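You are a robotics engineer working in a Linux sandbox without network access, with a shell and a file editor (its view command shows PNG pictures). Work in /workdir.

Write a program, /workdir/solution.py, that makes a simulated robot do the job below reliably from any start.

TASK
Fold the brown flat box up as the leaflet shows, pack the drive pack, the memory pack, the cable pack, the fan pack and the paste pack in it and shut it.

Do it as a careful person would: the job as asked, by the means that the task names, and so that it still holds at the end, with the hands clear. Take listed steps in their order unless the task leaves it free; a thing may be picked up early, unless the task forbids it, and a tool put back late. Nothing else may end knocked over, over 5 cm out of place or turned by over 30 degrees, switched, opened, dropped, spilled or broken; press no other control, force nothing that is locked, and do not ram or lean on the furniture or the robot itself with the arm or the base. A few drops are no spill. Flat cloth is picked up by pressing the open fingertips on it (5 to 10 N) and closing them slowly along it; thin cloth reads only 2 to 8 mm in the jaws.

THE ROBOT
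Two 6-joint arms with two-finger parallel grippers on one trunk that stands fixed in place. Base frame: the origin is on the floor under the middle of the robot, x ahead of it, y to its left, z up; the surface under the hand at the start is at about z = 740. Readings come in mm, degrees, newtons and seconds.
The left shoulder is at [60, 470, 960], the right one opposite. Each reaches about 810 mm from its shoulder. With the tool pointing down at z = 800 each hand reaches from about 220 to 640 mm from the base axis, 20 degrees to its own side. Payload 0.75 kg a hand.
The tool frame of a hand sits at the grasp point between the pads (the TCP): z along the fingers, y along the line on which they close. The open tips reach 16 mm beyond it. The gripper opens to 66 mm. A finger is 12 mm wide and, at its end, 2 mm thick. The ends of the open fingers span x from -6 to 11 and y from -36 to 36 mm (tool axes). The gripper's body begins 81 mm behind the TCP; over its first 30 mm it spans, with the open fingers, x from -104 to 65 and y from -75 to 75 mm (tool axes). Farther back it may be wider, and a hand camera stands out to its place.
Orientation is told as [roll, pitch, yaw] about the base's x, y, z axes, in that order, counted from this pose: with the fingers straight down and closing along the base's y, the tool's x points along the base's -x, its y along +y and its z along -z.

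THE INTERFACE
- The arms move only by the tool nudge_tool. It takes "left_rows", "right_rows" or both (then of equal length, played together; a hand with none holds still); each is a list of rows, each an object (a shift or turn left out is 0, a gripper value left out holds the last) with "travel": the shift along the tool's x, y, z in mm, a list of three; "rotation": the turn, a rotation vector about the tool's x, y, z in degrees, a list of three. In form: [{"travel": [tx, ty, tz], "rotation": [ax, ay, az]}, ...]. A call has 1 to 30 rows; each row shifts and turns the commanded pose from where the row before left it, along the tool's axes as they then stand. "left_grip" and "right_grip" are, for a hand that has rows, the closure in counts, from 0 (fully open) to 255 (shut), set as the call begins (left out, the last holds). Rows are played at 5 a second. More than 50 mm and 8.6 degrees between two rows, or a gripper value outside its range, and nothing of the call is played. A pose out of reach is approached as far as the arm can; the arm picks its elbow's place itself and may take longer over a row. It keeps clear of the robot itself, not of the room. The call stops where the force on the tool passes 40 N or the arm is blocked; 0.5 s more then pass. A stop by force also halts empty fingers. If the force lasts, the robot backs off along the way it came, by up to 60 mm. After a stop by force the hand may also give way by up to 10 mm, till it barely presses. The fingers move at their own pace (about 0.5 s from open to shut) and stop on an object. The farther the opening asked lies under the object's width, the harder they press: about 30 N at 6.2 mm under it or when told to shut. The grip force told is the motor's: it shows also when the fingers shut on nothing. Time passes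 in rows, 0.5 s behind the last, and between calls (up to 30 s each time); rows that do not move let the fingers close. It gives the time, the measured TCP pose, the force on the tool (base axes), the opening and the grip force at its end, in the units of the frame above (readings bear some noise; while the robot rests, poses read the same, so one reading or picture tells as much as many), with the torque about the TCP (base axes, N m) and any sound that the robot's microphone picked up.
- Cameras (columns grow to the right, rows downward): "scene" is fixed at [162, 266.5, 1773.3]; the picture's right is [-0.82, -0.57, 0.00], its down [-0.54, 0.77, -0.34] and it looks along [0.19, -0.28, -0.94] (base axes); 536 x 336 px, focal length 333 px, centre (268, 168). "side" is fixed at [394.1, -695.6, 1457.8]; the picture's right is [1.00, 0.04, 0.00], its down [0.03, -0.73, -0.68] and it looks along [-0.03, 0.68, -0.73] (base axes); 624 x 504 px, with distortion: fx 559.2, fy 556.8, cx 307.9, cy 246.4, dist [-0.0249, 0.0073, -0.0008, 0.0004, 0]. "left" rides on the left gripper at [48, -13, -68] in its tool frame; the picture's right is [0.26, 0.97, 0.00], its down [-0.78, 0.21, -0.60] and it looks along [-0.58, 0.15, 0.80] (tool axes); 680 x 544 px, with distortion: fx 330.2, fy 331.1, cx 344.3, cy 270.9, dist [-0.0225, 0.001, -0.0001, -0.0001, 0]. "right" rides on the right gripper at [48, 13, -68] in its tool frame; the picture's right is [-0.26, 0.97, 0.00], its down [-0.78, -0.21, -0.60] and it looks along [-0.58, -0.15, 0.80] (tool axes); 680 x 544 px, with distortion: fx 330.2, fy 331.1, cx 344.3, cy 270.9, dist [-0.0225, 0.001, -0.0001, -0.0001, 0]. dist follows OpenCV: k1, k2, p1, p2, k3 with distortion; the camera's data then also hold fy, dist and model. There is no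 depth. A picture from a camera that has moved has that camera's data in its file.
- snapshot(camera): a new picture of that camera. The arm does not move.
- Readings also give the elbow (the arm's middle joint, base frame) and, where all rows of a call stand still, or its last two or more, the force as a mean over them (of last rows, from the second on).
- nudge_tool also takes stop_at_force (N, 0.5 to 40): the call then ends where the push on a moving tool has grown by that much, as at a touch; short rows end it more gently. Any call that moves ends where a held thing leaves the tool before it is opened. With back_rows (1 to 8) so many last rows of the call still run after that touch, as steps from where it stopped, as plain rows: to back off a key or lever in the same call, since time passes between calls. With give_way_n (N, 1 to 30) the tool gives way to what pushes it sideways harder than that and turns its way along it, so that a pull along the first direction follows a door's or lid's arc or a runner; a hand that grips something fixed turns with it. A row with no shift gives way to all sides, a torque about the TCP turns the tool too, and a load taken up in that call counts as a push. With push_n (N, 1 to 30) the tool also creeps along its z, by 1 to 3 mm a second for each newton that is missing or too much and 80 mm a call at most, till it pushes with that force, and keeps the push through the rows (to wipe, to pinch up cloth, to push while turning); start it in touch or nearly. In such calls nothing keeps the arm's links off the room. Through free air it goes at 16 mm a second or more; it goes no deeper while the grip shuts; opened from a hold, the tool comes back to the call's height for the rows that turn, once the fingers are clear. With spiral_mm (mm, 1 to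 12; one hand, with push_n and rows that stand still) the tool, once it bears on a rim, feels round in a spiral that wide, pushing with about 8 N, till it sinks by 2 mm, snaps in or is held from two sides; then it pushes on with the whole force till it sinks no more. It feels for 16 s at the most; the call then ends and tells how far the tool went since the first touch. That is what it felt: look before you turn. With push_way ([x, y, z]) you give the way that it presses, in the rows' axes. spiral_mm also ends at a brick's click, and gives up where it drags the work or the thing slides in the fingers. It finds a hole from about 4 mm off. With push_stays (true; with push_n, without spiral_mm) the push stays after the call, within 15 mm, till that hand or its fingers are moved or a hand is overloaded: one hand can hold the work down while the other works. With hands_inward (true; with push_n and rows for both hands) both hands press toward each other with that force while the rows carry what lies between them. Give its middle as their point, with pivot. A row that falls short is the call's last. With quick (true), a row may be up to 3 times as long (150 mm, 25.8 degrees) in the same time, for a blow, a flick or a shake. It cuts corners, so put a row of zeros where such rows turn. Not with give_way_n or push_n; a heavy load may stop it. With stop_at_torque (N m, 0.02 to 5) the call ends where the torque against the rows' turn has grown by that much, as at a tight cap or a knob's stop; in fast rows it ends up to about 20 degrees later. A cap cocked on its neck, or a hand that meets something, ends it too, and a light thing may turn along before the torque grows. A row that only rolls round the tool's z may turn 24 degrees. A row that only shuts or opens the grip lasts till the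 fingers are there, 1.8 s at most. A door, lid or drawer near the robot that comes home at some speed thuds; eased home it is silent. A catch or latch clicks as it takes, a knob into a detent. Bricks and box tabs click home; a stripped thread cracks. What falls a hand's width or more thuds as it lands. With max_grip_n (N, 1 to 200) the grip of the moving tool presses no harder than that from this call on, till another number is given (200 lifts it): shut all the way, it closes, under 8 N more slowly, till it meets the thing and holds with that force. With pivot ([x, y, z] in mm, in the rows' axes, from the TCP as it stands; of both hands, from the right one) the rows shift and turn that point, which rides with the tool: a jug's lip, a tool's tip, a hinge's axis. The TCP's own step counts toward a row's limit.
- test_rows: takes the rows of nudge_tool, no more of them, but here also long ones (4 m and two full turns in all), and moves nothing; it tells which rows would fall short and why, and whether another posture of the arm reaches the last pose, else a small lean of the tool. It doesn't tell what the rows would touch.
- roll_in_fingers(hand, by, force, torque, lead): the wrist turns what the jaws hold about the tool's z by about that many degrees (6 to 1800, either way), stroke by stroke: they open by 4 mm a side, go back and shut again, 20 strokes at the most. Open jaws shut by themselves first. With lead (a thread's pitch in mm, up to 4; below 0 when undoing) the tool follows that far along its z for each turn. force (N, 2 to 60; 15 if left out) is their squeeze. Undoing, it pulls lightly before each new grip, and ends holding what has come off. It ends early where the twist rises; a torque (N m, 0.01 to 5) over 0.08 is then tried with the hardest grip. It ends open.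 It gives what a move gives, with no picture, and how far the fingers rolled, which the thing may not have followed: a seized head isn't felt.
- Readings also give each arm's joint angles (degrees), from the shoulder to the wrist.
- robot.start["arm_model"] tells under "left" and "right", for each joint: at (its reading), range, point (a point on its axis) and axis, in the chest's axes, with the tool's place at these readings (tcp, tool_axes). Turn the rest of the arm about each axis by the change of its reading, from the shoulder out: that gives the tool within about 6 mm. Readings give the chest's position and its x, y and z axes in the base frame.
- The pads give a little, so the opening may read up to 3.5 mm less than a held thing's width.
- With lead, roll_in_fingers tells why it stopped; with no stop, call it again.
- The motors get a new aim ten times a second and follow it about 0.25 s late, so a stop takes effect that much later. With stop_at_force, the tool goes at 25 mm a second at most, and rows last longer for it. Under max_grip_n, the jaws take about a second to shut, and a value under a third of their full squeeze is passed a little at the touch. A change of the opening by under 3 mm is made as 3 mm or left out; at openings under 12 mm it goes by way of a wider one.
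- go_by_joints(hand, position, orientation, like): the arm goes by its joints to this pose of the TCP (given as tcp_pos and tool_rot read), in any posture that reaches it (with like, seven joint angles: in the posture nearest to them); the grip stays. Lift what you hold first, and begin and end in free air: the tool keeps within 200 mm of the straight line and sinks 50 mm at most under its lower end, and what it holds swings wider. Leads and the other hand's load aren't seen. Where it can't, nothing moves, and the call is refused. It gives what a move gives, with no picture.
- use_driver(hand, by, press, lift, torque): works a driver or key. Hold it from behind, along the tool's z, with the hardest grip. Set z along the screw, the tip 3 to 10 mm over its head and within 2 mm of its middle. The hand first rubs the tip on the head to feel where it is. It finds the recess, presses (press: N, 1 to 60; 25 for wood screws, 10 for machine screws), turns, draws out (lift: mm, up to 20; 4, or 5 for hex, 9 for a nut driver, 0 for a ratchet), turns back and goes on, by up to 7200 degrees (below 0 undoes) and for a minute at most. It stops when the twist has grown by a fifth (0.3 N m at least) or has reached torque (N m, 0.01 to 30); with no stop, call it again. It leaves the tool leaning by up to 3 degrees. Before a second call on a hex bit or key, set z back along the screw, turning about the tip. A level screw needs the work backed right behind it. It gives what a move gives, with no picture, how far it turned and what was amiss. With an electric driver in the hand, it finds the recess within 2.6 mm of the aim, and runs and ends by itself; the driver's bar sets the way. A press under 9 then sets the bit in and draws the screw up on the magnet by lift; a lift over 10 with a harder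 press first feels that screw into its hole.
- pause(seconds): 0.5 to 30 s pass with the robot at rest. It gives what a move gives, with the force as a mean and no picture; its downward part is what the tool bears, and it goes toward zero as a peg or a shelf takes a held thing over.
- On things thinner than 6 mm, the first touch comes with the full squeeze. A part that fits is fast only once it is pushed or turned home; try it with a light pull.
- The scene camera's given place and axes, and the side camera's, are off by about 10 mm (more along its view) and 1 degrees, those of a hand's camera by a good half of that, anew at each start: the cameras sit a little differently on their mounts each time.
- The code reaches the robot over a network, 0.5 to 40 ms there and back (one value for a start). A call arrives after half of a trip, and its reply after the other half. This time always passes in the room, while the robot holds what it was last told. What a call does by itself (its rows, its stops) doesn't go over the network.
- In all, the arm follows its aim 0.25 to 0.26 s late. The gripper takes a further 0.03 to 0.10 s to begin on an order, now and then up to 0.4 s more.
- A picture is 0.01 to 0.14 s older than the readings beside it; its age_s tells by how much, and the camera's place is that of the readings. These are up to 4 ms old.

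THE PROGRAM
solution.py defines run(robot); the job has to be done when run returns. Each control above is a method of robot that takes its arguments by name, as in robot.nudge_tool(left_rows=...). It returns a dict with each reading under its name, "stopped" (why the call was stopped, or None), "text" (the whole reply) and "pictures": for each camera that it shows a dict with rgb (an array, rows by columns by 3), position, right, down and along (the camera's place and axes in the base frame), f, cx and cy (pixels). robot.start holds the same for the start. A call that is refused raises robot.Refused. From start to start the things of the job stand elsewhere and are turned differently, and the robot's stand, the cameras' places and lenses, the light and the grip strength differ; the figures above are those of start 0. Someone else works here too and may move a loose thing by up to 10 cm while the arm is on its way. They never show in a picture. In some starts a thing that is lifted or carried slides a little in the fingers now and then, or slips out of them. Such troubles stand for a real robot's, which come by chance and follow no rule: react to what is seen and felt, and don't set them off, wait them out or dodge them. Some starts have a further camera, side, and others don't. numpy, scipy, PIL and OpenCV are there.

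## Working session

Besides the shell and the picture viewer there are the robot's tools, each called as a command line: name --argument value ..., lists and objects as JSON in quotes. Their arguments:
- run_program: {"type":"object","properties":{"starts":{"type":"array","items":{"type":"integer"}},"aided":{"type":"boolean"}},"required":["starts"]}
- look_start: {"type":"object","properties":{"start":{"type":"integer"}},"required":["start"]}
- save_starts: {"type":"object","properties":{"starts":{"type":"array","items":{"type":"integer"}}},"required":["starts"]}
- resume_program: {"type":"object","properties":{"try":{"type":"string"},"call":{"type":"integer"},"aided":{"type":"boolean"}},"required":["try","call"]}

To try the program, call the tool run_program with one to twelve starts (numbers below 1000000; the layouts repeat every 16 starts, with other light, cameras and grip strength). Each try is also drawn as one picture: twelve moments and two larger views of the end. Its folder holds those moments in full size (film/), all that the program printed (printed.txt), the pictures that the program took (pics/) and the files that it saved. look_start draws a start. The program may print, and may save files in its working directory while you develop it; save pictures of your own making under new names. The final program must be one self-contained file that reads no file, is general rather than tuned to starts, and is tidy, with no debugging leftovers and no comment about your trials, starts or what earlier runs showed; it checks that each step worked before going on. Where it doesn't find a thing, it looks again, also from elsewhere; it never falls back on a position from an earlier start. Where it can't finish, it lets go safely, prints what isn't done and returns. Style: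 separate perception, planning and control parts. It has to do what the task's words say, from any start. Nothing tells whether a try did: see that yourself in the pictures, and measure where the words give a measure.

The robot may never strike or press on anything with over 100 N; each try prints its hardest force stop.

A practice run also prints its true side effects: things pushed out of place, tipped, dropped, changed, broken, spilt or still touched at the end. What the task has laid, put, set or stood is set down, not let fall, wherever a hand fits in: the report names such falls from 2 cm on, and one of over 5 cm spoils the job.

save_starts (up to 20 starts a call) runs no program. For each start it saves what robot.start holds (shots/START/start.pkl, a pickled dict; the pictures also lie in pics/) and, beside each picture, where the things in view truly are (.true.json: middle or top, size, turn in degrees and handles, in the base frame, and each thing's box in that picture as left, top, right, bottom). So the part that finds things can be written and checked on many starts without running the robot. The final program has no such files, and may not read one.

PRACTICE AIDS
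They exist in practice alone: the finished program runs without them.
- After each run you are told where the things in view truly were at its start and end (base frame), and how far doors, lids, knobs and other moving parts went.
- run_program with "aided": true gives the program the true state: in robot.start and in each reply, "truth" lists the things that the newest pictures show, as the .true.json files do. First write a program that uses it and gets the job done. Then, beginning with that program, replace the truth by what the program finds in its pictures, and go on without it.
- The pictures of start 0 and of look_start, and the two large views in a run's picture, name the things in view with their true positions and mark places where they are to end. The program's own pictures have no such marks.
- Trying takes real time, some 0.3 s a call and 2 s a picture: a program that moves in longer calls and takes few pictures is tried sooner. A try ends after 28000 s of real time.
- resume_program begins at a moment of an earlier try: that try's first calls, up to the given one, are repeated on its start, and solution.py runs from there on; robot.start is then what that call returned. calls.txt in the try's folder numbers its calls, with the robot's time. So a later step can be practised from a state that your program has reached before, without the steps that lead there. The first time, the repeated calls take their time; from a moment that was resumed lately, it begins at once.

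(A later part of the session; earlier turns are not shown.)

```bash
cd /workdir; cat src/f_fold.py
```

```text
    # ---- working with one hand while the other holds the box down

    def pinch(self, hand, thick=False):
        """Shut the fingers, and make sure that they have card between them."""
        width = self.arms.grip(hand, 0, rows=2)
        if not (5.5 < width < 11.5 if thick else 0.8 < width < 5.0):
            raise Failed(f"the {hand} hand's fingers closed to {width} mm")

    def take_hold(self, hold, press=HOLDING):
        """From above its place, press a hand on the box, or take a wall between its fingers and press that down."""
        arms, hand = self.arms, hold.hand
        spot = self.scene.frame @ inverse(hold.frame) @ hold.poses[0]
        arms[hand].contact = TIP
        if hold.wall is None:
            arms.move({hand: moved(spot, Z * 6)}, free=True)
            arms.settle(hand, within=2.0)
            arms.press(hand, spot, press)
        else:
            arms.move({hand: [moved(spot, Z * 50), spot]}, 15.0, free=True)
            arms.settle(hand, within=2.0)
            self.pinch(hand, hold.wall == "front")
            if press:
                arms.move({hand: spot}, 4.0, {hand: -Z * press})

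    def take_up(self, plan, press=HOLDING):
        """Bring both hands over their places, look, and take hold of the box."""
        scene, hold = self.scene, plan.hold
        log(plan.hand, 'room', plan.room, 'pen', plan.penalty, 'hold', hold.wall, hold.room, hold.penalty)  # DEV
        hold.frame = scene.frame
        self.arms.travel({plan.hand: plan.poses[0], hold.hand: hold.poses[1]},
                         openings={plan.hand: getattr(plan, "start_opening", plan.opening), hold.hand: hold.opening})
        pictures = self.look_at_box(*HANDS)
        NOTE(self, 'above', pictures)  # DEV
        self.take_hold(hold, press)
        pictures = self.look_at_box(plan.hand)
        NOTE(self, 'held', pictures)  # DEV

    def work(self, plan, steps, step=6.0, **options):
        """Lead the working hand through these (pose, force)."""
        poses, forces = zip(*steps)
        self.arms.move({plan.hand: list(poses)}, step, {plan.hand: forces}, **options)

    def lift_off(self, hand, opening=None):
        self.arms.move({hand: moved(self.arms[hand].goal, Z * 1)}, forces={hand: NO_FORCE})
        if opening is not None:
            self.arms.grip(hand, opening)
        self.arms.move({hand: moved(self.arms[hand].goal, Z * 72)})

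    def let_go(self, plan, last):
        """Lift the working hand to this pose, and the holding hand off the box."""
        self.work(plan, [(last, NO_FORCE)], 20.0)
        self.lift_off(plan.hold.hand, plan.hold.wall and PINCH)

    def carry_box(self, place):
        """Draw the box over the table to this place, by a standing wall."""
        scene, arms = self.scene, self.arms
        plan = required(plan_carry(scene, place))
        hand, plan.hold.frame = plan.hand, scene.frame
        log('carry', hand, plan.hold.wall, scene.place, '->', np.array(place), plan.room, plan.penalty)  # DEV
        arms.travel({hand: plan.hold.poses[1], other_hand(hand): parked(other_hand(hand))}, openings={hand: PINCH})
        self.look_at_box(hand)
        self.take_hold(plan.hold, 0)
        start = arms[hand].goal
        way = [move @ start for move in box_way(scene.place, place)]
        arms.move({hand: [moved(pose, Z * 4) for pose in way] + way[-1:]}, 12.0, free=True)
        arms.settle(hand, within=3.0)
        frame = arms[hand].pose @ inverse(start) @ scene.frame
        self.lift_off(hand, PINCH)
        scene.expect_place(place_of(frame))

    def slide_box(self, place):
        """Draw the box over the table toward this place, with the fingertips pressed on its floor."""
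        scene, arms = self.scene, self.arms
        plan = required(plan_slide(scene, place))
        hand = plan.hand
        log('slide', hand, scene.place, '->', np.array(place), plan.room)  # DEV
        arms.travel({hand: plan.poses[0], other_hand(hand): parked(other_hand(hand))}, openings={hand: WIDEST})
        arms[hand].contact = TIP
        arms.move({hand: moved(plan.poses[1], Z * 6)}, free=True)
        arms.press(hand, plan.poses[1], DRAWING)
        start = arms[hand].pose
        way = plan.poses[-2][:3, 3] - plan.poses[1][:3, 3]
        drag = 0.6 * DRAWING * way / max(np.linalg.norm(way), 25.0) - Z * DRAWING
        arms.move({hand: plan.poses[2:-1]}, 8.0, {hand: drag})
        end = arms[hand].pose
        arms[hand].goal = moved(arms[hand].goal, (end - arms[hand].goal)[:3, 3] * [1, 1, 0])
        self.lift_off(hand)
        frame = end @ inverse(start) @ scene.frame
        scene.expect_place(place_of(frame))

    # ---- folding

    def tip(self, plan, name):
        """Give the two flat sides their first bend."""
        scene, arms = self.scene, self.arms
        self.take_up(plan, PINNING)
        hand, scoop, length = plan.hand, plan.scoop, LENGTH[kind(name)]
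        pivot, reach = Space(scene).hinge(name) @ turn(Z, 180), plan.span + length
        arms[hand].contact = scoop.contact()
        arms.move({hand: scoop.at(pivot, reach + 8, 0, 8)}, free=True)
        arms.settle(hand, within=1.5)
        self.work(plan, [(scoop.at(pivot, reach + 7, 0), -Z * 4)], 4.0)
        self.work(plan, [(scoop.at(pivot, reach - 1, 0), hinge_force(pivot, 0, push) - Z * 4) for push in (2, EDGE_PUSH)], 2.0)
        N('pushed', plan, pivot)  # DEV
        for angles in ((8, 16, 24, 32, 39, 46), (39, 32, 24, 16)):
            self.work(plan, [(scoop.at(pivot, reach - 1, angle), hinge_force(pivot, angle, EDGE_PUSH, 1.5))
                             for angle in angles], 12.0)
            N('tipped', plan, pivot)  # DEV
        self.work(plan, [(scoop.at(pivot, reach + beyond, angle, above, 9), NO_FORCE)
                         for beyond, angle, above in ((-1, 15, 0), (14, 12, 0), (12, 0, 2))], 12.0)
        N('out', plan, pivot)  # DEV
        self.work(plan, [(scoop.at(pivot, reach, angle, 0, tilt) @ rigid(Z * depth), hinge_force(pivot, -tilt, push))
                         for angle, tilt, depth, push in REGRIP], 10.0)
        arms.wait(2.0)
        N('again', plan, pivot)  # DEV
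        self.pinch_fold(plan, scoop.at(pivot, reach - 25, TIPPED - 4, 0, 30, 0), pivot @ rigid(X * plan.span), length)
        scene.expect_angle(name, 23, 8)
        scene.expect_angle(twin(name), 48, 8)

    def pinch_fold(self, plan, pinch, hinge, length):
        """Shut the fingers on a raised panel, take the other hand away, and stand the panel upright on its crease."""
        arms, hand = self.arms, plan.hand
        arms[hand].contact = TIP
        self.work(plan, [(pinch, NO_FORCE)], 9.0, openings={hand: 0})
        N('pinched', plan, hinge)  # DEV
        self.pinch(hand)
        self.lift_off(plan.hold.hand, plan.hold.wall and PINCH)
        self.work(plan, [(plan.scoop.at(hinge, length - 25, 90, above, tilt, 0), -Z * press)
                         for above, tilt, press in ((14, 12, 0), (0, 0, 5))], 10.0)
        arms.wait(1.5)
        N('down', plan, hinge)  # DEV
        self.work(plan, [(plan.scoop.at(hinge, length - 22, 72, 0, 12, 0), NO_FORCE)], 8.0)
        arms.grip(hand, PINCH)
        arms.move({hand: moved(backed(arms[hand].goal, 35), Z * 40)})

    def fold_lid_panel(self, plan, name):
        """Tip the tray by its front wall, pinch a wing or the flap in the air, set it down and fold it over."""
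        scene, arms = self.scene, self.arms
        self.take_up(plan, 0)
        hand, holder, first = plan.hand, plan.hold.hand, TIPPING[kind(name)][1]
        space = Space(scene, angles={"back": 0, "lid": 0})
        grasp = inverse(space.frame) @ arms[holder].goal
        arms[hand].contact = TIP
        arms.move({holder: [tipped(space, name, share) @ grasp for share in (0.25, 0.5, 0.75, 1.0)]}, 15.0, free=True)
        pinch = pinching_panel(space, name, plan.scoop, first, 1.0)
        N('tipped', plan, space.hinge(name))  # DEV
        arms.move({hand: pinch}, 15.0, free=True)
        N('round', plan, space.hinge(name))  # DEV
        self.pinch(hand)
        shares = (0.75, 0.5, 0.25, 0.0)
        arms.move({holder: [tipped(space, name, share) @ grasp for share in shares],
                   hand: [pinching_panel(space, name, plan.scoop, 90 + share * (first - 90), share) for share in shares]}, 15.0)
        N('down', plan, space.hinge(name))  # DEV
        self.work(plan, [(pinching_panel(space, name, plan.scoop, angle), -Z * 4)
                         for angle in np.linspace(90, OVERFOLD[kind(name)], 5)[1:]], 10.0)
        arms.wait(SETTING / 2)
        N('over', plan, space.hinge(name))  # DEV
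        self.work(plan, [(pinching_panel(space, name, plan.scoop, angle), NO_FORCE) for angle in (105, 90)], 15.0)
        arms.grip(hand, 34)
        if name == "flap":
            self.let_go(plan, backed(arms[hand].goal, 60))
            scene.expect_angle(name, 62, 8)
        else:
            arms.move({hand: backed(arms[hand].goal, 50)})
            self.flatten(plan, name)

    def flatten_again(self, plan, name):
        self.take_up(plan, 0)
        self.flatten(plan, name)

    def flatten(self, plan, name):
        """Press a standing wing over by its edge; the steep push keeps the box from sliding."""
        arms, hand, space = self.arms, plan.hand, Space(self.scene, angles={"back": 0, "lid": 0})
        axes = space.hinge(name)[:3, :3]
        arms.move({hand: [on_edge(space, name, plan.scoop, 80, above) for above in (30, 5)]}, free=True, openings={hand: 0})
        self.work(plan, [(on_edge(space, name, plan.scoop, angle), axes @ (-inward, 0, -down)) for angle, inward, down in
                         ((82, 0, 14), (82, 0, 14), (95, 6, 17), (112, 5, 13), (130, 3, 10), (FLATTEN, 1, 9))], 4.0)
        arms.wait(SETTING)
        N('flat', plan, space.hinge(name))  # DEV
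        self.work(plan, [(on_edge(space, name, plan.scoop, angle, above), NO_FORCE) for angle, above in ((130, 4), (105, 10))], 12.0)
        self.let_go(plan, on_edge(space, name, plan.scoop, 90, 50))
        self.scene.expect_angle(name, 93, 6)

    def sweep(self, plan, name):
        """Fold a panel over whose edge is off the table."""
        scene, arms = self.scene, self.arms
        self.take_up(plan)
        hinge, length = Space(scene).hinge(name), LENGTH[kind(name)]
        scoop, end = plan.scoop, OVERFOLD[kind(name)]
        arms[plan.hand].contact = scoop.contact()
        start = max(scene.angles[name] - 25, 0)
        arms.move({plan.hand: [scoop.at(hinge, length + 10, start, 40), scoop.at(hinge, length + 10, start, 4)]}, free=True)
        self.work(plan, [(scoop.at(hinge, length + 2, start), -Z * 2)]
                  + [(scoop.at(hinge, length - inset, angle), hinge_force(hinge, angle, push, 2 + angle / 32))
                     for inset, angle, push in ((6, 25, 3), (12, 55, 0), (12, 85, 0), (12, 112, 0), (12, end, 0))
                     if angle > start])
        arms.wait(SETTING)
        N('over', plan, hinge)  # DEV
        self.work(plan, [(scoop.at(hinge, length + beyond, angle), NO_FORCE) for beyond, angle in ((-12, 100), (-4, 50))], 10.0)
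        self.let_go(plan, scoop.at(hinge, length - 4, 50, 50))
        scene.expect_angle(name, 82, 6)

    def fold_ear(self, plan, name):
        scene = self.scene
        self.take_up(plan, 8.0)
        space = Space(scene, angles={PANELS[name][0]: 88})
        hinge = hinge_frame(space.panels[PANELS[name][0]], name)
        self.arms[plan.hand].contact = TIP
        start = against_ear(space, name, plan.first, plan.axes, 8)
        self.arms.move({plan.hand: [moved(start, Z * 65), start]}, free=True)
        self.work(plan, [(against_ear(space, name, angle, plan.axes), hinge_force(hinge, angle, 0, angle / 90))
                         for angle in np.linspace(plan.first, OVERFOLD[kind(name)], 8)], 8.0)
        self.arms.wait(SETTING)
        N('ear', plan, hinge)  # DEV
        self.work(plan, [(against_ear(space, name, angle, plan.axes), NO_FORCE) for angle in (125, 100, 76)], 12.0)
        self.let_go(plan, moved(against_ear(space, name, 76, plan.axes), Z * 65))
        scene.expect_angle(name, 90, 6)

    def fold_front(self, plan):
        scene, arms = self.scene, self.arms
        self.take_up(plan, 0)
        hand, holder, scoop = plan.hand, plan.hold.hand, plan.scoop
        hinge, down, held = hinge_frame(scene.frame, "front"), arms[holder].goal, arms[holder].pose
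        arms[hand].contact = scoop.contact(0)
        arms.move({holder: moved(down, Z * LIFT), hand: scoop.at(hinge, 135, 0, 8, 40, 0)}, 15.0, openings={hand: 0})
        N('lifted', plan, hinge)  # DEV
        arms.move({hand: scoop.at(hinge, 94, 0, 8, 40, 0)}, 10.0)
        N('under', plan, hinge)  # DEV
        arms.move({holder: down, hand: scoop.at(hinge, *FRONT_SWEEP[0], 0, 40, 0)}, 5.0,
                  {hand: hinge_force(hinge, 60, 0, 3)})
        arms.move({holder: down}, forces={holder: -Z * 15})
        N('down', plan, hinge)  # DEV
        self.work(plan, [(scoop.at(hinge, radius, angle, 0, 40, 0), hinge_force(hinge, angle, 0, 3))
                         for radius, angle in FRONT_SWEEP[1:]], 8.0)
        N('up', plan, hinge)  # DEV
        for radius, angle, tilt, opening, push in ROLL:
            arms[hand].contact = scoop.contact(opening)
            hinge = moved(hinge_frame(scene.frame, "front"), (arms[holder].pose - held)[:3, 3] * [1, 1, 0])
            self.work(plan, [(scoop.at(hinge @ RIDGE, radius, angle, 0, tilt, opening),
                              hinge_force(hinge, min(angle + 10, 180), 0, push))], 5.0, openings={hand: opening})
            N('roll %s' % (arms[holder].pose - held)[:2, 3], plan, hinge_frame(scene.frame, "front") @ RIDGE)  # DEV
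        arms[hand].contact = TIP
        self.lock_front(plan, hinge)

    def lock_front(self, plan, hinge):
        """Squeeze the rolled wall together, and push its inner half down till the tabs click."""
        scene, arms, hand = self.scene, self.arms, plan.hand

        def astride(inward, height):
            return plan.scoop.at(hinge @ rigid(X * -inward), height, 90, 0, 0, 0)

        arms.heard = ""
        self.work(plan, [(astride(9, 4), -Z * 9)], 4.0, openings={hand: 28})
        N('low', plan, hinge)  # DEV
        self.work(plan, [(astride(7, 11), NO_FORCE)], 4.0)
        self.work(plan, [(astride(5, 12), Z * 3)], 4.0, openings={hand: 0})
        if arms.grip(hand, 0, rows=2) > 11:
            self.work(plan, [(astride(5, 13), Z * 9)], 4.0)
        N('shut', plan, hinge)  # DEV
        shut = arms[hand].pose
        self.work(plan, [(shut, NO_FORCE)], max_grip_n=16)
        for newtons in (12, 20, 26):
            self.work(plan, [(moved(shut, Z * -2), -Z * newtons)] * 4)
            N('dragged', plan, hinge)  # DEV
        self.work(plan, [(arms[hand].pose, NO_FORCE)], openings={hand: 26})
        top = moved(shut, Z * (TABLE + 55 - apply(shut, TIP)[2]))
        self.work(plan, [(moved(top, Z * 14), NO_FORCE)], 20.0, max_grip_n=200)
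        N('over', plan, hinge)  # DEV
        if arms.heard.count("click") < 2:
            arms.grip(hand, 0)
            self.work(plan, [(top, -Z * 12)] + [(top, -Z * 24)] * 4, 8.0)
            N('pressed', plan, hinge)  # DEV
        self.let_go(plan, moved(top, Z * 30))
        self.locked = arms.heard.count("click") >= 2
        for name, angle in LOCKED.items():
            scene.expect_angle(name, angle, 1.5)

    # ---- the lid

    def push_lid(self, plan, frame, way, newtons, step):
        poses = [on_lid(frame, plan.axes, *station) for station in way]
        self.work(plan, [(pose, newtons * inward) for pose, inward in poses], step)

    def raise_lid(self, plan):
        """Tip the tray, get under the lid's end, and fold the back wall up with it."""
        scene, arms = self.scene, self.arms
        self.take_up(plan, 0)
        hand, holder = plan.hand, plan.hold.hand
        frame, down = scene.frame, arms[holder].goal
        arms[hand].contact = TIP
        arms.move({holder: tipped(Space(scene), "flap") @ inverse(frame) @ down, hand: under_lid(frame, plan.axes, 50)}, 12.0)
        T('tipped')  # DEV
        arms.move({hand: under_lid(frame, plan.axes, -24)}, 12.0)
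        T('under')  # DEV
        arms.move({holder: down, hand: on_lid(frame, plan.axes, *RAISING[0])[0]}, 8.0)
        self.push_lid(plan, frame, RAISING[1:], 3, 15.0)
        arms.wait(2.0)
        T('raised')  # DEV
        self.push_lid(plan, frame, [(70, 8, 100), (44, 6, 98)], 0, 15.0)
        self.let_go(plan, behind_lid(frame, plan.axes)[0])
        scene.expect_angle("back", 51, 6)
        scene.expect_angle("lid", 4, 6)

    def shut_lid(self, plan):
        """Push the lid over till it stands ajar, with the other hand standing on the front wall; then tuck the flap in."""
        scene, arms = self.scene, self.arms
        self.take_up(plan, 0)
        hand, holder = plan.hand, plan.hold.hand
        frame, down, ridge = scene.frame, arms[holder].goal, on_ridge(arms[holder].pose, scene.frame)
        arms[hand].contact = TIP
        arms.grip(holder, 24)
        arms.move({holder: [moved(down, Z * 45), moved(ridge, Z * 14)], hand: behind_lid(frame, plan.axes)}, 15.0, free=True)
        arms.grip(holder, 0)
        arms.move({holder: moved(ridge, Z * 5)}, free=True)
        arms.settle(holder, within=1.5)
        arms.press(holder, ridge, 14)
        T('ridge'); S(holder)  # DEV
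        self.push_lid(plan, frame, CLOSING, 4, 10.0)
        T('close'); S(hand)  # DEV
        arms.move({holder: moved(ridge, Z * 1)}, forces={holder: NO_FORCE})
        arms.move({holder: backed(moved(ridge, Z * 8), 50)})
        self.push_lid(plan, frame, [AJAR], 4, 8.0)
        T('ajar'); S(hand)  # DEV
        self.tuck_flap(plan, frame)
        for name, angle in SHUT.items():
            scene.expect_angle(name, angle, 3)

    def tuck_flap(self, plan, frame):
        """One hand straddles the lid's front corner and bends the flap in, while the other backs the box."""
        arms, hand, tuck = self.arms, plan.hand, plan.tuck
        tucker, stop = arms[tuck.hand], tuck.stop.poses[-1]
        backward = frame[:3, 1]

        def astride(lid, point, back=0.0, down=0.0):
            return astride_lid(frame, tuck.scoop, lid, np.asarray(point, float)), backward * back - Z * down

        first = astride(66, on_flap(66, 45))[0]
        tucker.contact = tuck.scoop.contact(STRADDLE)
        clear = moved(tucker.goal, Z * 65)
        arms.move({tuck.hand: [clear, *joint_path(tuck.hand, clear, moved(first, Z * 30), 4), moved(first, Z * 8)]},
                  free=True, openings={tuck.hand: STRADDLE})
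        arms.settle(tuck.hand, within=1.5)
        self.work(tuck, [astride(66, on_flap(66, 45), 0, 1)], 4.0)
        T('astride'); S(tuck.hand, tucker.contact)  # DEV
        behind = moved(stop, backward * 12)
        arms.move({hand: [backed(arms[hand].goal, 30), moved(behind, Z * 70), moved(behind, Z * 7)]},
                  forces={hand: NO_FORCE}, free=True)
        arms.move({hand: moved(stop, Z * 7)}, 6.0, free=True)
        arms.settle(hand, within=1.5)
        arms.press(hand, stop, 14)
        T('stop'); S(hand)  # DEV
        frame = moved(frame, backward * (np.dot(apply(arms[hand].pose, TIP) - apply(stop, TIP), backward) - 4))
        self.work(tuck, [astride(66, on_flap(66, flap), back, 2) for flap, back in ((70, 0), (85, 1.5))], 4.0)
        extra = 0.0
        for lid, flap in TUCKING:
            pose, force = astride(lid, on_flap(lid, flap), 1.5, 3)
            self.work(tuck, [(moved(pose, backward * extra), force)], 4.0)
            short = np.dot(apply(pose, tucker.contact) - apply(tucker.pose, tucker.contact), backward)
            extra = np.clip(extra + 0.7 * short, -4, 14)
            T('tuck %.0f' % extra)  # DEV
        self.work(tuck, [astride(lid, (0, -WALL_V, 65), 0, down) for lid, down in ((83, 3), (91, 6), (91, 15), (91, 15))], 4.0)
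        T('tucked')  # DEV
        self.lift_off(tuck.hand)
        arms.move({hand: moved(stop, Z * 1)}, forces={hand: NO_FORCE})
        arms.move({hand: [moved(behind, Z * 8), moved(behind, Z * 90)]})
```

```bash
cd /workdir; cat src/c_steps.py
```

```text
# ---- plans for the folding steps

TIPPED = 50.0                     # how far the blank is tipped over a pinned panel
# Tipping it by a finger under its edge: its angle, the hand's tilt, the finger's depth and its push.
REGRIP = [(3.5, 9, 13, 2), (4, 9, 13, 5), (13, 12, 14, 5), (24, 20, 18, 4), (36, 27, 24, 2.5), (TIPPED - 2, 30, 26, 2)]
# A crease springs back to about two thirds of these angles. The flap is left short, so that it grips the front wall.
OVERFOLD = {"side": 138.0, "front ear": 146.0, "back ear": 160.0, "wing": 138.0, "flap": 108.0}
FLATTEN = 143.0
LEANS = range(-30, 31, 10)


def offsets(name):
    return [along for along in (0, -28, 28, -55, 55) if abs(along) < HALF_WIDTH[kind(name)]]


def working_hands(plans):
    """The hands that may hold while one of these plans is worked."""
    return sorted({other_hand(plan.hand) for plan in plans})


def far_side(scene):
    return "side+" if cos(scene.place[2]) > 0 else "side-"


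def plan_tipping(scene, name):
    """Pin this flat side, tip the blank up over it by the edge of its twin, then pinch the twin and set it down."""
    space = Space(scene, without=family(twin(name)))
    pivot = space.hinge(name) @ turn(Z, 180)
    length = LENGTH[kind(name)]
    span = np.linalg.norm((space.hinge(twin(name)) - pivot)[:3, 3])
    plans = []
    for hand, along, lean, flip in itertools.product(HANDS, offsets(name), range(-20, 21, 10), (1, -1)):
        scoop = Scoop(along, lean, flip)
        poses = [scoop.at(pivot, span + length + 7, 0, above) for above in (75, 0)]
        poses += [scoop.at(pivot, span + length, angle, 0, tilt) for angle, tilt in ((TIPPED - 4, 6), (TIPPED, 30))]
        poses += [scoop.at(pivot @ rigid(X * span), length - 25, 90, above, 0, 0) for above in (0, 70)]
        stiff = abs(np.dot(unit((poses[1][:3, 3] - SHOULDER[hand]) * [1, 1, 0]), pivot[:3, 0]))
        plans.append(Plan(hand, poses, 0.5 * abs(lean) + 0.04 * abs(along) + 15 * stiff, scoop=scoop, span=span))
    plans = space.fitting(plans)
    raised = Space(scene, pivot @ turn(Y, -TIPPED - 4) @ inverse(pivot) @ space.frame, {name: TIPPED + 4})
    points = [apply(pivot, (-22, along, CARD / 2)) for along in offsets(name)]
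    spots = [(point, 0.1 * abs(apply(inverse(space.frame), point)[1] - 30)) for point in points]
    return paired(plans, raised.fitting(pressing_plans(working_hands(plans), spots)),
                  lambda plan, hold: 0.15 * abs(apply(inverse(pivot), hold.point)[1] - plan.scoop.along))


def plan_sweep(scene, name):
    """Fold a side over with one finger, the other hand pressing beside it."""
    space = Space(scene, without=family(name))
    hinge, length = space.hinge(name), LENGTH[kind(name)]
    plans = []
    for hand, along, lean, flip in itertools.product(HANDS, offsets(name), LEANS, (1, -1)):
        scoop = Scoop(along, lean, flip)
        poses = [scoop.at(hinge, length + beyond, angle, above) for beyond, angle, above in
                 ((6, 0, 75), (6, 0, 0), (0, 45, 0), (-12, 90, 0), (-12, 138, 0), (-4, 50, 50))]
        plans.append(Plan(hand, poses, 0.3 * abs(lean) + 0.04 * abs(along), scoop=scoop))
    plans = space.fitting(plans)
    spots = [(apply(hinge, (-depth, along, CARD / 2)), 0.08 * depth) for depth in (65, 90, 115) for along in range(-60, 61, 30)]
    return paired(plans, Space(scene).fitting(pressing_plans(working_hands(plans), spots)),
                  lambda plan, hold: 0.1 * abs(apply(inverse(hinge), hold.point)[1] - plan.scoop.along))


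def plan_ear(scene, name):
    """Sweep an ear inward with the shut fingers, the other hand holding its side."""
    side = PANELS[name][0]
    space = Space(scene, without=[name, side])
    corner, first = np.sign(SLABS[name].mean(0) * [1, 1, 0]), max(space.angles[name] - 15, 0)
    wanted = space.frame[:3, :3] @ unit(corner * [-1, 1, 0]) * 0.27
    plans = []
    for hand, (lean, way), heading in itertools.product(
            HANDS, [(0, 0)] + list(itertools.product((15, 28), range(0, 360, 30))), range(0, 360, 90)):
        top = np.array([sin(lean) * cos(way), sin(lean) * sin(way), cos(lean)])
        if np.dot(top, wanted) >= 0:
            axes = facing(np.zeros(3), -top, heading + heading_of(space.frame) + 45)[:3, :3]
            start, end = against_ear(space, name, first, axes, 8), against_ear(space, name, 76, axes)
            sweep = [against_ear(space, name, angle, axes) for angle in (50, 100, OVERFOLD[kind(name)])]
            plans.append(Plan(hand, [moved(start, Z * 65), start, *sweep, moved(end, Z * 65)],
                              30 * np.linalg.norm(top[:2] - wanted[:2]), 0.0, axes=axes, first=first))
    plans, whole = space.fitting(plans), Space(scene)
    return paired(plans, whole.fitting(pinching_plans(working_hands(plans), whole, [side, "front"])))


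LIFT = 45.0                       # how far the box is lifted for a finger to get under it
RIDGE = rigid((-3.0, 0.0, 55.0))                  # from the front wall's crease to its top, when it stands
# The inner finger's way: radius and angle about the crease, then about the ridge with the hand's tilt, opening and push.
FRONT_SWEEP = [(88, 22), (88, 45), (88, 70), (90, 90)]
ROLL = [(37, 118, 40, 25, 6), (29, 146, 40, 44, 9), (21, 172, 32, 44, 14), (25, 192, 24, 42, 12), (37, 208, 15, 39, 6),
        (36, 225, 2, 31, 6)]


def plan_front(scene):
    """Get under the front panels while the other hand lifts the box, raise them and roll them over."""
    space = Space(scene, without=family("front") + ["front ear+", "front ear-"])
    hinge = space.hinge("front")
    plans = []
    for hand, along, lean, flip in itertools.product(HANDS, (0, -25, 25), range(-20, 21, 10), (1, -1)):
        scoop = Scoop(along, lean, flip, -1)
        poses = [scoop.at(hinge, 135, 0, above, 40, 0) for above in (75, 8)] + [scoop.at(hinge, 88, 70, 0, 40, 0)]
        poses += [scoop.at(hinge @ RIDGE, radius, angle, 0, *grip) for radius, angle, *grip, _ in ROLL[1::4]]
        poses += [scoop.at(hinge, 14, 100, above, 0, 12) for above in (0, 70)]
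        plans.append(Plan(hand, poses, 0.4 * abs(lean) + 0.05 * abs(along), 20.0, scoop=scoop))
    plans, whole = space.fitting(plans), Space(scene)
    return paired(plans, whole.fitting(pinching_plans(working_hands(plans), whole, ("side+", "side-"))))


TIPPING = {"wing": (45.0, 22.0), "flap": (16.0, 26.0)}     # the tray's tilt, and the angle at which the panel is pinched
BITE = 27.0                       # how far a panel goes in between the fingers


def tipped(space, name, share=1.0):
    """The box's frame when it is tipped over its far edge, so that a wing or the flap leaves the table."""
    if name == "flap":
        reach = FLAP_V + WALL_V + CARD / 2
    else:
        reach = WING_U + max(SIDE_U + CARD / 2, WING_U + LENGTH["wing"] * cos(space.angles[twin(name)]))
    hinge = space.hinge(name)
    return turn(hinge[:3, 1], -share * TIPPING[kind(name)][0], apply(hinge, (-reach, 0, -CARD / 2))) @ space.frame


def pinching_panel(space, name, scoop, angle, share=0.0):
    """The pose that has a wing or the flap in its fingers, folded by this angle, with the box tipped by that share."""
    hinge = tipped(space, name, share) @ inverse(space.frame) @ space.hinge(name)
    return scoop.at(hinge, LENGTH[kind(name)] - BITE, angle, 0, 90 - angle, 0)


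def on_edge(space, name, scoop, angle, above=0.0):
    """The pose in which the shut fingers, leaning over the lid, lie on the edge of a wing."""
    underside = Scoop(scoop.along, scoop.lean, scoop.flip, -1)
    return underside.at(space.hinge(name), LENGTH[kind(name)], angle, above, -42, 14) @ rigid(Z * 12)


def front_holds(scene, plans, later=lambda pinch: []):
    """The pinches on the front wall that go with these plans, and from which the hand can also take some later poses."""
    whole, bare = Space(scene), Space(scene, without=list(PANELS))
    holds = whole.fitting(pinching_plans(working_hands(plans), whole, ["front"], 20 if scene.packed else 30))
    for hold in holds:
        poses = later(hold.poses[0])
        hold.room = min(hold.room, ROOMY, *(bare.room(hold.hand, pose, 20.0) for pose in poses))
        hold.poses += poses
    return [hold for hold in holds if hold.room > 0]


def plan_lid_panel(scene, name):
    """Pinch a wing or the flap while the other hand tips the tray, set its crease down and fold it over."""
    space, plans = Space(scene, None, {"back": 0, "lid": 0}, without=[name]), []
    for hand, along, lean, flip in itertools.product(HANDS, offsets(name), LEANS, (1, -1)):
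        scoop = Scoop(along, lean, flip)
        pinch = pinching_panel(space, name, scoop, TIPPING[kind(name)][1], 1.0)
        poses = [backed(pinch, 65), pinch] + [pinching_panel(space, name, scoop, angle) for angle in (90, OVERFOLD[kind(name)])]
        if name != "flap":
            poses += [on_edge(space, name, scoop, angle, above) for angle, above in ((80, 30), (FLATTEN, 0))]
        plans.append(Plan(hand, poses, 0.3 * abs(lean) + 0.04 * abs(along), 20.0, scoop=scoop, start_opening=WIDEST))
    plans, tipping = space.fitting(plans), tipped(space, name) @ inverse(space.frame)
    return paired(plans, front_holds(scene, plans, lambda pinch: [tipping @ pinch]))


def plan_flattening(scene, name):
    """Press a standing wing over by its edge, the other hand holding the front wall."""
    space, plans = Space(scene, without=[name]), []
    for hand, along, lean, flip in itertools.product(HANDS, offsets(name), LEANS, (1, -1)):
        scoop = Scoop(along, lean, flip)
        poses = [on_edge(space, name, scoop, angle, above) for angle, above in ((80, 45), (80, 0), (FLATTEN, 0))]
        plans.append(Plan(hand, poses, 0.3 * abs(lean) + 0.04 * abs(along), 0.0, scoop=scoop))
    plans = space.fitting(plans)
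    return paired(plans, front_holds(scene, plans))


# The way of the fingertips on the lid's outer face: the back wall's angle, the lid's, and how far from its crease.
RAISING = [(16, 4, 135), (35, 8, 125), (55, 9, 115), (75, 9, 110), (88, 12, 105)]
CLOSING = [(60, 9, 96), (78, 10, 94), (90, 14, 92), (90, 30, 90), (90, 44, 88), (90, 54, 86)]
AJAR = (90, 64, 85)
TUCKING = [(67, 96), (68, 102), (70, 104), (72, 104), (75, 104), (79, 104)]       # the lid's angle and the flap's
STRADDLE = 45.0                   # the opening that takes the lid's front corner
LID_CREASE = np.array([0.0, WALL_V, 55.0])


def on_ridge(pinch, frame):
    """From a pinch on the front wall, the pose that stands on its top and leans out of the lid's way."""
    tip = apply(pinch, TIP)
    return moved(turn(frame[:3, 0], 38, tip) @ pinch, Z * (TABLE + 58 - tip[2]))


def lid_panels(frame, back, lid, flap=0.0):
    return fold(frame, {**dict.fromkeys(CREASES, 0.0), "back": back, "lid": lid, "flap": flap})


def on_lid(frame, axes, back, lid, radius, along=0.0):
    """The pose with the fingertips on the lid's outer face, and the way in which they push it."""
    panel = lid_panels(frame, back, lid)["lid"]
    reach = ((STICK[:4] - TIP) @ axes.T @ panel[:3, 2]).max()
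    return rigid(apply(panel, (along, LID_V + radius, -reach)) - axes @ TIP, axes), panel[:3, 2]


def under_lid(frame, axes, beyond):
    """The pose with the fingertips low over the table, so far beyond the end of the flat lid."""
    return rigid(apply(frame, (0, FLAP_V + beyond, 15)) - axes @ TIP, axes)


def on_flap(lid, flap, radius=25.0):
    """A point on the flap's outer face, in the box's frame."""
    return apply(lid_panels(np.eye(4), 90, lid, flap)["flap"], (0, FLAP_V + radius, 0))


def astride_lid(frame, scoop, lid, point):
    """The pose with one fingertip at this point before the flap and the other on the lid."""
    below = np.dot(LID_CREASE - point, (0, cos(lid), sin(lid))) + CARD / 2
    tilt = math.degrees(math.asin(below / STRADDLE)) - (90 - lid)
    axes = rotation(X * tilt) @ aligned(rotation(Y * scoop.lean) @ -Z, -Y * scoop.flip)
    return frame @ rigid(point + X * scoop.along + Z * 4.5 * abs(sin(scoop.lean)) - axes @ scoop.contact(STRADDLE), axes)


def behind_box(frame, axes, along):
    """The pose with the shut fingertips on the table and the fingers against the back wall."""
    corners = (STICK - TIP) @ axes.T @ frame[:3, :3]
    height = -corners[:, 2].min()
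    reach = -corners[corners[:, 2] + height < 58, 1].min()
    return rigid(apply(frame, (along, WALL_V + reach, height)) - axes @ TIP, axes)


def plan_tuck(scene, plan):
    """How the holding hand takes the lid over from the pushing hand, which then backs the box."""
    frame = scene.frame
    pusher, hand = on_lid(frame, plan.axes, *AJAR)[0], plan.hold.hand
    space, tucks = Space(scene, without=list(PANELS)), []
    for along, lean, flip in itertools.product((0, -25, 25, -45, 45), LEANS, (1, -1)):
        scoop = Scoop(along, lean, flip)
        poses = [astride_lid(frame, scoop, lid, on_flap(lid, flap)) for lid, flap in ((66, 55), (79, 110))]
        poses += [astride_lid(frame, scoop, 91, np.array([0, -WALL_V, 64]))]
        tucks.append(Plan(hand, [plan.hold.poses[-1], *poses], 0.2 * abs(lean) + 0.05 * abs(along), STRADDLE, scoop=scoop))
    tuck = space.best(tucks, balls(plan.hand, pusher, solve(plan.hand, pusher), 0.0)[FINGERS:])
    if tuck is None:
        return None
    stops = []
    for tilt, lean in itertools.product((4, 12), LEANS):
        upright = frame[:3, :3] @ rotation(Y * lean) @ (0, -sin(tilt), -cos(tilt))
        stop = behind_box(frame, aligned(upright, plan.axes[:, 1]), tuck.scoop.along)
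        stops.append(Plan(plan.hand, [pusher, moved(stop, Z * 70), stop], 0.2 * abs(lean) + 0.3 * tilt, 0.0))
    tuck.stop = space.best(stops, tuck.balls[len(tuck.balls) // 4:])
    return tuck.stop and tuck


def behind_lid(frame, axes):
    """Two poses by which the shut fingers come in behind the half-raised lid."""
    near = on_lid(frame, axes, 34, 4, 100)[0]
    return [moved(near, frame[:3, 1] * 55 + Z * 25), near]


def pushing_plans(space, way):
    """The fitting plans for shut fingers that lean toward the tray and follow way(axes)."""
    plans = []
    for hand, tilt, swing, roll in itertools.product(HANDS, (36, 46), range(-45, 46, 15), (0, 90, 180, 270)):
        axes = space.frame[:3, :3] @ rotation(Z * swing) @ aligned((0, -sin(tilt), -cos(tilt)), X) @ rotation(Z * roll)
        plans.append(Plan(hand, way(axes), 0.15 * abs(swing) + 0.3 * (46 - tilt), 0.0, axes=axes))
    return space.fitting(plans)


def plan_raising(scene):
    """One hand gets under the lid while the other tips the tray, and raises it with the back wall."""
    space = Space(scene, without=family("back"))
    frame, tipping = space.frame, tipped(space, "flap") @ inverse(space.frame)

    def way(axes):
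        start = under_lid(frame, axes, 50)
        return [moved(start, Z * 70), start, *(on_lid(frame, axes, *step)[0] for step in RAISING[2::2]), behind_lid(frame, axes)[0]]

    plans = pushing_plans(space, way)
    return paired(plans, front_holds(scene, plans, lambda pinch: [tipping @ pinch]))


def plan_shutting(scene):
    """One hand pushes the lid over while the other holds the tray, and then tucks the flap in."""
    space = Space(scene, without=family("back"))
    frame = space.frame
    plans = pushing_plans(space, lambda axes: behind_lid(frame, axes) + [on_lid(frame, axes, *CLOSING[2])[0]])
    plans = [plan for plan in plans if space.room(plan.hand, on_lid(frame, plan.axes, *AJAR)[0], 0.0) > 0]
    holds = front_holds(scene, plans, lambda pinch: [on_ridge(pinch, frame), backed(on_ridge(pinch, frame), 50)])
    for _ in range(4):
        plan = paired(plans, holds)
        if plan is None:
            return None
        plan.tuck = plan_tuck(scene, plan)
        if plan.tuck is not None:
            return plan
        plans.remove(plan)
    return None


def box_way(start, end):
    """The moves that take the box from one place to another, bit by bit."""
    change = np.array([end[0] - start[0], end[1] - start[1], wrap(end[2] - start[2])])
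    parts = 2 + int(abs(change[2]) // 15)
    return [box_frame(*(start + change * part / parts)) @ inverse(box_frame(*start)) for part in range(parts + 1)]


def plan_carry(scene, place):
    """Take the box by a standing wall and draw it to this place."""
    space, plans = Space(scene), []
    for plan in space.fitting(pinching_plans(HANDS, space, ("side+", "side-", "front"), 22 if scene.packed else 30)):
        way = [move @ plan.poses[0] for move in box_way(scene.place, place)]
        plans.append(Plan(plan.hand, [*way, moved(way[-1], Z * 70)], plan.penalty + ROOMY - plan.room, PINCH, hold=plan))
    return Space(scene, without=list(PANELS)).best(plans)


def plan_slide(scene, place):
    """Press on the floor and draw the box to this place. The fingers grip the card only while nearly upright."""
    space, start = Space(scene), scene.place
    change = np.array([place[0] - start[0], place[1] - start[1], wrap(place[2] - start[2])])
    frames = box_way(start, place)
    plans = []
    for hand, u, v, lean, heading in itertools.product(HANDS, (0, -35, 35), (0, -30, 30), (0, 12, 20), range(0, 360, 45)):
        point = apply(space.frame, (u, v, CARD + 4.5 * sin(lean)))
        back = rotation(Z * -change[2] / 2) @ unit((SHOULDER[hand] - point) * [1, 1, 0])
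        level = np.array([cos(heading), sin(heading), 0])
        if lean == 0 or abs(np.dot(level, back)) > 0.7:
            pose = facing(point, -Z * cos(lean) - level * np.sign(np.dot(level, back)) * sin(lean), heading)
            poses = [moved(pose, Z * 75), *(frame @ pose for frame in frames), moved(frames[-1] @ pose, Z * 75)]
            plans.append(Plan(hand, poses, 0.4 * lean + 0.04 * math.hypot(u, v)))
    fitting = [plan for plan in plans if space.fits(Plan(plan.hand, plan.poses[:2]))]
    return Space(scene, without=list(PANELS)).best(fitting)


# ---- plans for the packs

LOOKING = 105.0                   # from how far above a pack or its slot a hand looks at it


def around_pack(name, lean, flip, cant=0.0):
    """The tool's pose in a pack's frame with the pack between its fingertips; leaning keeps the pads flat on it."""
    axes = rotation(Y * cant) @ aligned(rotation(X * lean) @ -Z, X * flip)
    height = 9.5 + 3 * abs(sin(lean)) + PACKS[name][0] / 2 * abs(sin(cant))
    return rigid(Z * height - axes @ (TIP - 5 * Z), axes)


def turned_alike(name, frame):
    """The frames in which a pack would lie just the same."""
    return [frame @ turn(Z, yaw) for yaw in range(0, 360, 90 if PACKS[name][0] == PACKS[name][1] else 180)]


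def room_in_tray(frame, pose, opening):
    """How far the fingers stay from the tray's walls; outside the tray they have room enough."""
    corners = apply(inverse(frame) @ pose, STICK + np.sign(STICK) * Y * opening / 2)
    if np.abs(corners[0, :2]).max() > 104:
        return ROOMY
    u, v, _ = corners[corners[:, 2] < 56].T
    return min(105 - np.abs(u).max(), v.min() + 80, 88 - v.max())


def plan_setting(space, name, hand, held, targets):
    """Set a held pack down in one of these frames."""
    plans = []
    for frame in (frame for target in targets for frame in turned_alike(name, target)):
        pose = frame @ held
        room = room_in_tray(space.frame, pose, PACKS[name][0] + 6)
        if room > 0:
            plans.append(Plan(hand, [moved(pose, Z * LOOKING), pose], max(4 - room, 0), None, frame=frame))
    return space.best(plans)


def plan_picking(scene, name, targets, hands=HANDS):
    """Take a pack so that the same hand can set it down in one of these frames."""
    space, plans = Space(scene, without=[name]), []
    for hand, frame, lean, cant, spare in itertools.product(
            hands, turned_alike(name, scene.loose[name]), range(-40, 41, 10), (0, -12, 12), (20, 10)):
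        pose = frame @ around_pack(name, lean, 1, cant)
        held = moved(around_pack(name, lean, 1), Z * PACKS[name][0] / 2 * abs(sin(cant)))
        look = moved(pose, Z * LOOKING) @ rigid(X * 20)
        plans.append(Plan(hand, [look, moved(pose, Z * 40), pose], 0.15 * abs(lean) + abs(cant) + 20 - spare,
                          min(PACKS[name][0] + spare, WIDEST), held=held, lean=lean))
    best, settings = None, {}
    for plan in sorted(plans, key=lambda plan: plan.penalty):
        if best is not None and 2 * ROOMY - plan.penalty <= best.worth:
            break
        if space.fits(plan):
            if (plan.hand, plan.lean) not in settings:
                settings[plan.hand, plan.lean] = plan_setting(space, name, plan.hand, plan.held, targets)
            setting = settings[plan.hand, plan.lean]
            if setting is not None and (best is None or plan.score + setting.score > best.worth):
                best, plan.worth = plan, plan.score + setting.score
    return best


def plan_packing(scene, name, frame):
    """Take a pack that lies in this frame to its slot."""
    supposed = scene.supposing()
    supposed.loose = {**scene.loose, name: frame}
    return plan_picking(supposed, name, [slot(scene.frame, name)])


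def footprints(scene, places):
    """Where the box covers the table at these places and on its way between them."""
    flat = np.vstack([apply(pose, SURFACE[name]) for name, pose in scene.panels.items()])
    points = [flat]
    for start, end in zip([scene.place, *places], places):
        there = box_frame(*start) @ inverse(scene.frame)
        points += [apply(move @ there, flat) for move in box_way(start, end)]
    return cKDTree(np.vstack(points)[:, :2])


def clearance(points, name, frame):
    return points.query(apply(frame, pack_points(name))[:, :2])[0].min()


def free_spots(scene, name, places):
    """Frames on the bare table where a pack is out of the way of the box at these places, the nearest first."""
    box, here = footprints(scene, places), scene.loose[name][:3, 3]
    things, bare = cKDTree(scene.obstacles([name])[:, :2]), cKDTree(scene.bare)
    spots = []
    for hand, x, y in itertools.product(HANDS, range(270, 640, 25), range(0, 560, 25)):
        point = np.array([x, -y * MIRROR[hand], TABLE])
        way = point - SHOULDER[hand]
        frame = box_frame(*point[:2], math.degrees(math.atan2(way[1], way[0])) + 90)
        if 250 < np.linalg.norm(way[:2]) < 600 and clearance(box, name, frame) > 45 and clearance(things, name, frame) > 32:
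            around = apply(frame, pack_points(name) * [1.5, 1.3, 0])[:, :2]
            spots.append((np.linalg.norm(point - here) + 1000 * np.mean(bare.query(around)[0] > 6), frame))
    return [frame for _, frame in sorted(spots, key=by_score)]


# ---- where the box should lie, and what is to be done to it next

HOME = np.array([418.0, -45.0, 7.0])              # here both arms reach all round it, if its lid points to the left
PACKING = np.array([400.0, -5.0, 7.0])            # and here both reach into it


def mirrored(scene, place):
    """A place meant for a box whose lid points to the left, for the box as it really lies."""
    x, y, yaw = place
    return np.array([x, y, yaw] if cos(scene.place[2]) > 0 else [x, -y, 180 - yaw], float)


def crowding(scene, place):
    """How far the box would reach into the leaflet or under the robot's stand at this place."""
    points = np.vstack([apply(pose, EDGES[name][0]) for name, pose in fold(box_frame(*place), scene.angles).items()])
    depth = PLATFORM_X + 12 - points[:, 0].min()
    if scene.leaflet is not None:
        x, y, _ = apply(inverse(scene.leaflet), points).T
        depth = max(depth, np.minimum(x + 6, 216 - np.abs(y)).max())
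    return max(depth, 0.0)


def distance_between(first, second):
    return math.hypot(*(first[:2] - second[:2])) + 3 * abs(wrap(first[2] - second[2]))


def choose_place(scene, planners, enough, near, shunned):
    """A place near the given one where the box is clear of the room and these planners all do well."""
    grid = itertools.product((400, 418, 436), (-120, -95, -70, -45, -20, 5, 30, 55), (-28, -21, -14, -7, 0, 7, 14, 21, 28))
    costs = []
    for place in (mirrored(scene, place) for place in grid):
        if all(distance_between(place, other) > 35 for other in shunned):
            costs.append((0.04 * distance_between(place, near) + 0.5 * crowding(scene, place), place))
    best, best_score = None, -np.inf
    for cost, place in sorted(costs, key=by_score)[:70]:
        if enough - cost <= best_score:
            break
        score = enough - cost
        for planner, angles in planners:
            supposed = scene.supposing(place, angles)
            supposed.loose = {}
            plan = planner(supposed)
            score = min(score, -np.inf if plan is None else plan.worth - cost)
            if score <= best_score:
                break
        else:
            best, best_score = place, score
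    return best


def packing_place(scene, names):
    """A place for the box at which the hands can pack all these packs, or else the first of them; or None."""
    planners = [(functools.partial(plan_packing, name=name, frame=scene.loose[name]), {})
                for name in names if name in scene.loose]
    for wanted in (planners, planners[:1]):
        place = choose_place(scene, wanted, 26.0, mirrored(scene, PACKING), [scene.place])
        if place is not None:
            return place
    return None


def viewing_pose(space, hand, target):
    """A pose from which a hand's camera looks at this point, from the side of its shoulder."""
    plans = []
    for swing, distance, height in itertools.product((0, -22, 22, -44, 44), (190, 235, 150), (165, 210, 260)):
        way = rotation(Z * swing) @ unit((target - SHOULDER[hand]) * [1, 1, 0])
        pose = facing(target - way * distance + Z * height, way * 0.12 - Z, math.degrees(math.atan2(way[1], way[0])))
        plans.append(Plan(hand, [pose], 0.1 * abs(swing) + 0.05 * abs(distance - 190) + 0.06 * (height - 165)))
    best = space.best(plans)
    return parked(hand) if best is None else best.poses[0]


def way_out(hand, pose):
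    """Poses by which a hand leaves the box: back along its fingers, then up, as far as it can reach."""
    back = backed(pose, 35)
    poses = [back, moved(back, Z * max(20.0, TABLE + 150 - back[2, 3]))]
    return [pose] + [later for later in poses if solve(hand, later) is not None]


class Step:
    """Something to be done to the box: how it is planned, and the name of the job's method that does it."""

    def __init__(self, scene, title, planner, action, name=None, enough=16.0, doubtful=None):
        self.title, self.action, self.enough = title, action, enough
        self.arguments = () if name is None else (name,)
        self.planner = lambda scene: planner(scene, *self.arguments)
        self.doubtful = doubtful or self.arguments            # the creases that may stand anyhow afterward
        # What the box is moved for, if it must be: planners with the angles that they meet, their worth, a place.
        self.wishes = [(self.planner, {})], enough + 6, scene.place if enough < 10 else mirrored(scene, HOME)


def next_fold(scene, locked):
    """The next step in folding the box up, by how its panels stand; None when it is ready to be packed."""
    angles, far = scene.angles, far_side(scene)
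    if not locked:
        if angles[twin(far)] < 14:
            step = Step(scene, "bending the sides", plan_tipping, "tip", far, 6.0, SIDES)
            step.wishes[0].extend((functools.partial(plan_sweep, name=name), {far: 23, twin(far): 48}) for name in SIDES)
            return step
        for name in (far, twin(far)):
            if angles[name] < 70:
                return Step(scene, "raising " + name, plan_sweep, "sweep", name, 5.0)
    for name, least in (("front ear+", 62), ("front ear-", 62), ("back ear+", 85), ("back ear-", 85)):
        if angles[name] < least and angles["back"] < 30 and (kind(name) == "back ear" or not locked):
            return Step(scene, "folding " + name, plan_ear, "fold_ear", name, 14.0)
    if not locked:
        return Step(scene, "rolling the front wall", plan_front, "fold_front", doubtful=list(LOCKED))
    if angles["back"] < 30:
        for name, least in (("flap", 40), ("wing+", 68), ("wing-", 68)):
            if angles[name] < least:
                return Step(scene, "folding " + name, plan_lid_panel, "fold_lid_panel", name)
            if name != "flap" and angles[name] < 86:
                return Step(scene, "pressing " + name, plan_flattening, "flatten_again", name)
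        return Step(scene, "raising the lid", plan_raising, "raise_lid", doubtful=list(SHUT))
    return None


def shutting_step(scene):
    return Step(scene, "shutting the lid", plan_shutting, "shut_lid", doubtful=list(SHUT))


def is_shut(scene):
    """Whether the lid's front edge lies down on the front wall, with the flap inside."""
    poses = fold(np.eye(4), scene.angles)
    edge, tip = apply(poses["lid"], (0, FLAP_V, 0)), apply(poses["flap"], (0, FLAP_V + LENGTH["flap"], 0))
    return edge[2] < 66 and tip[1] > -WALL_V
```

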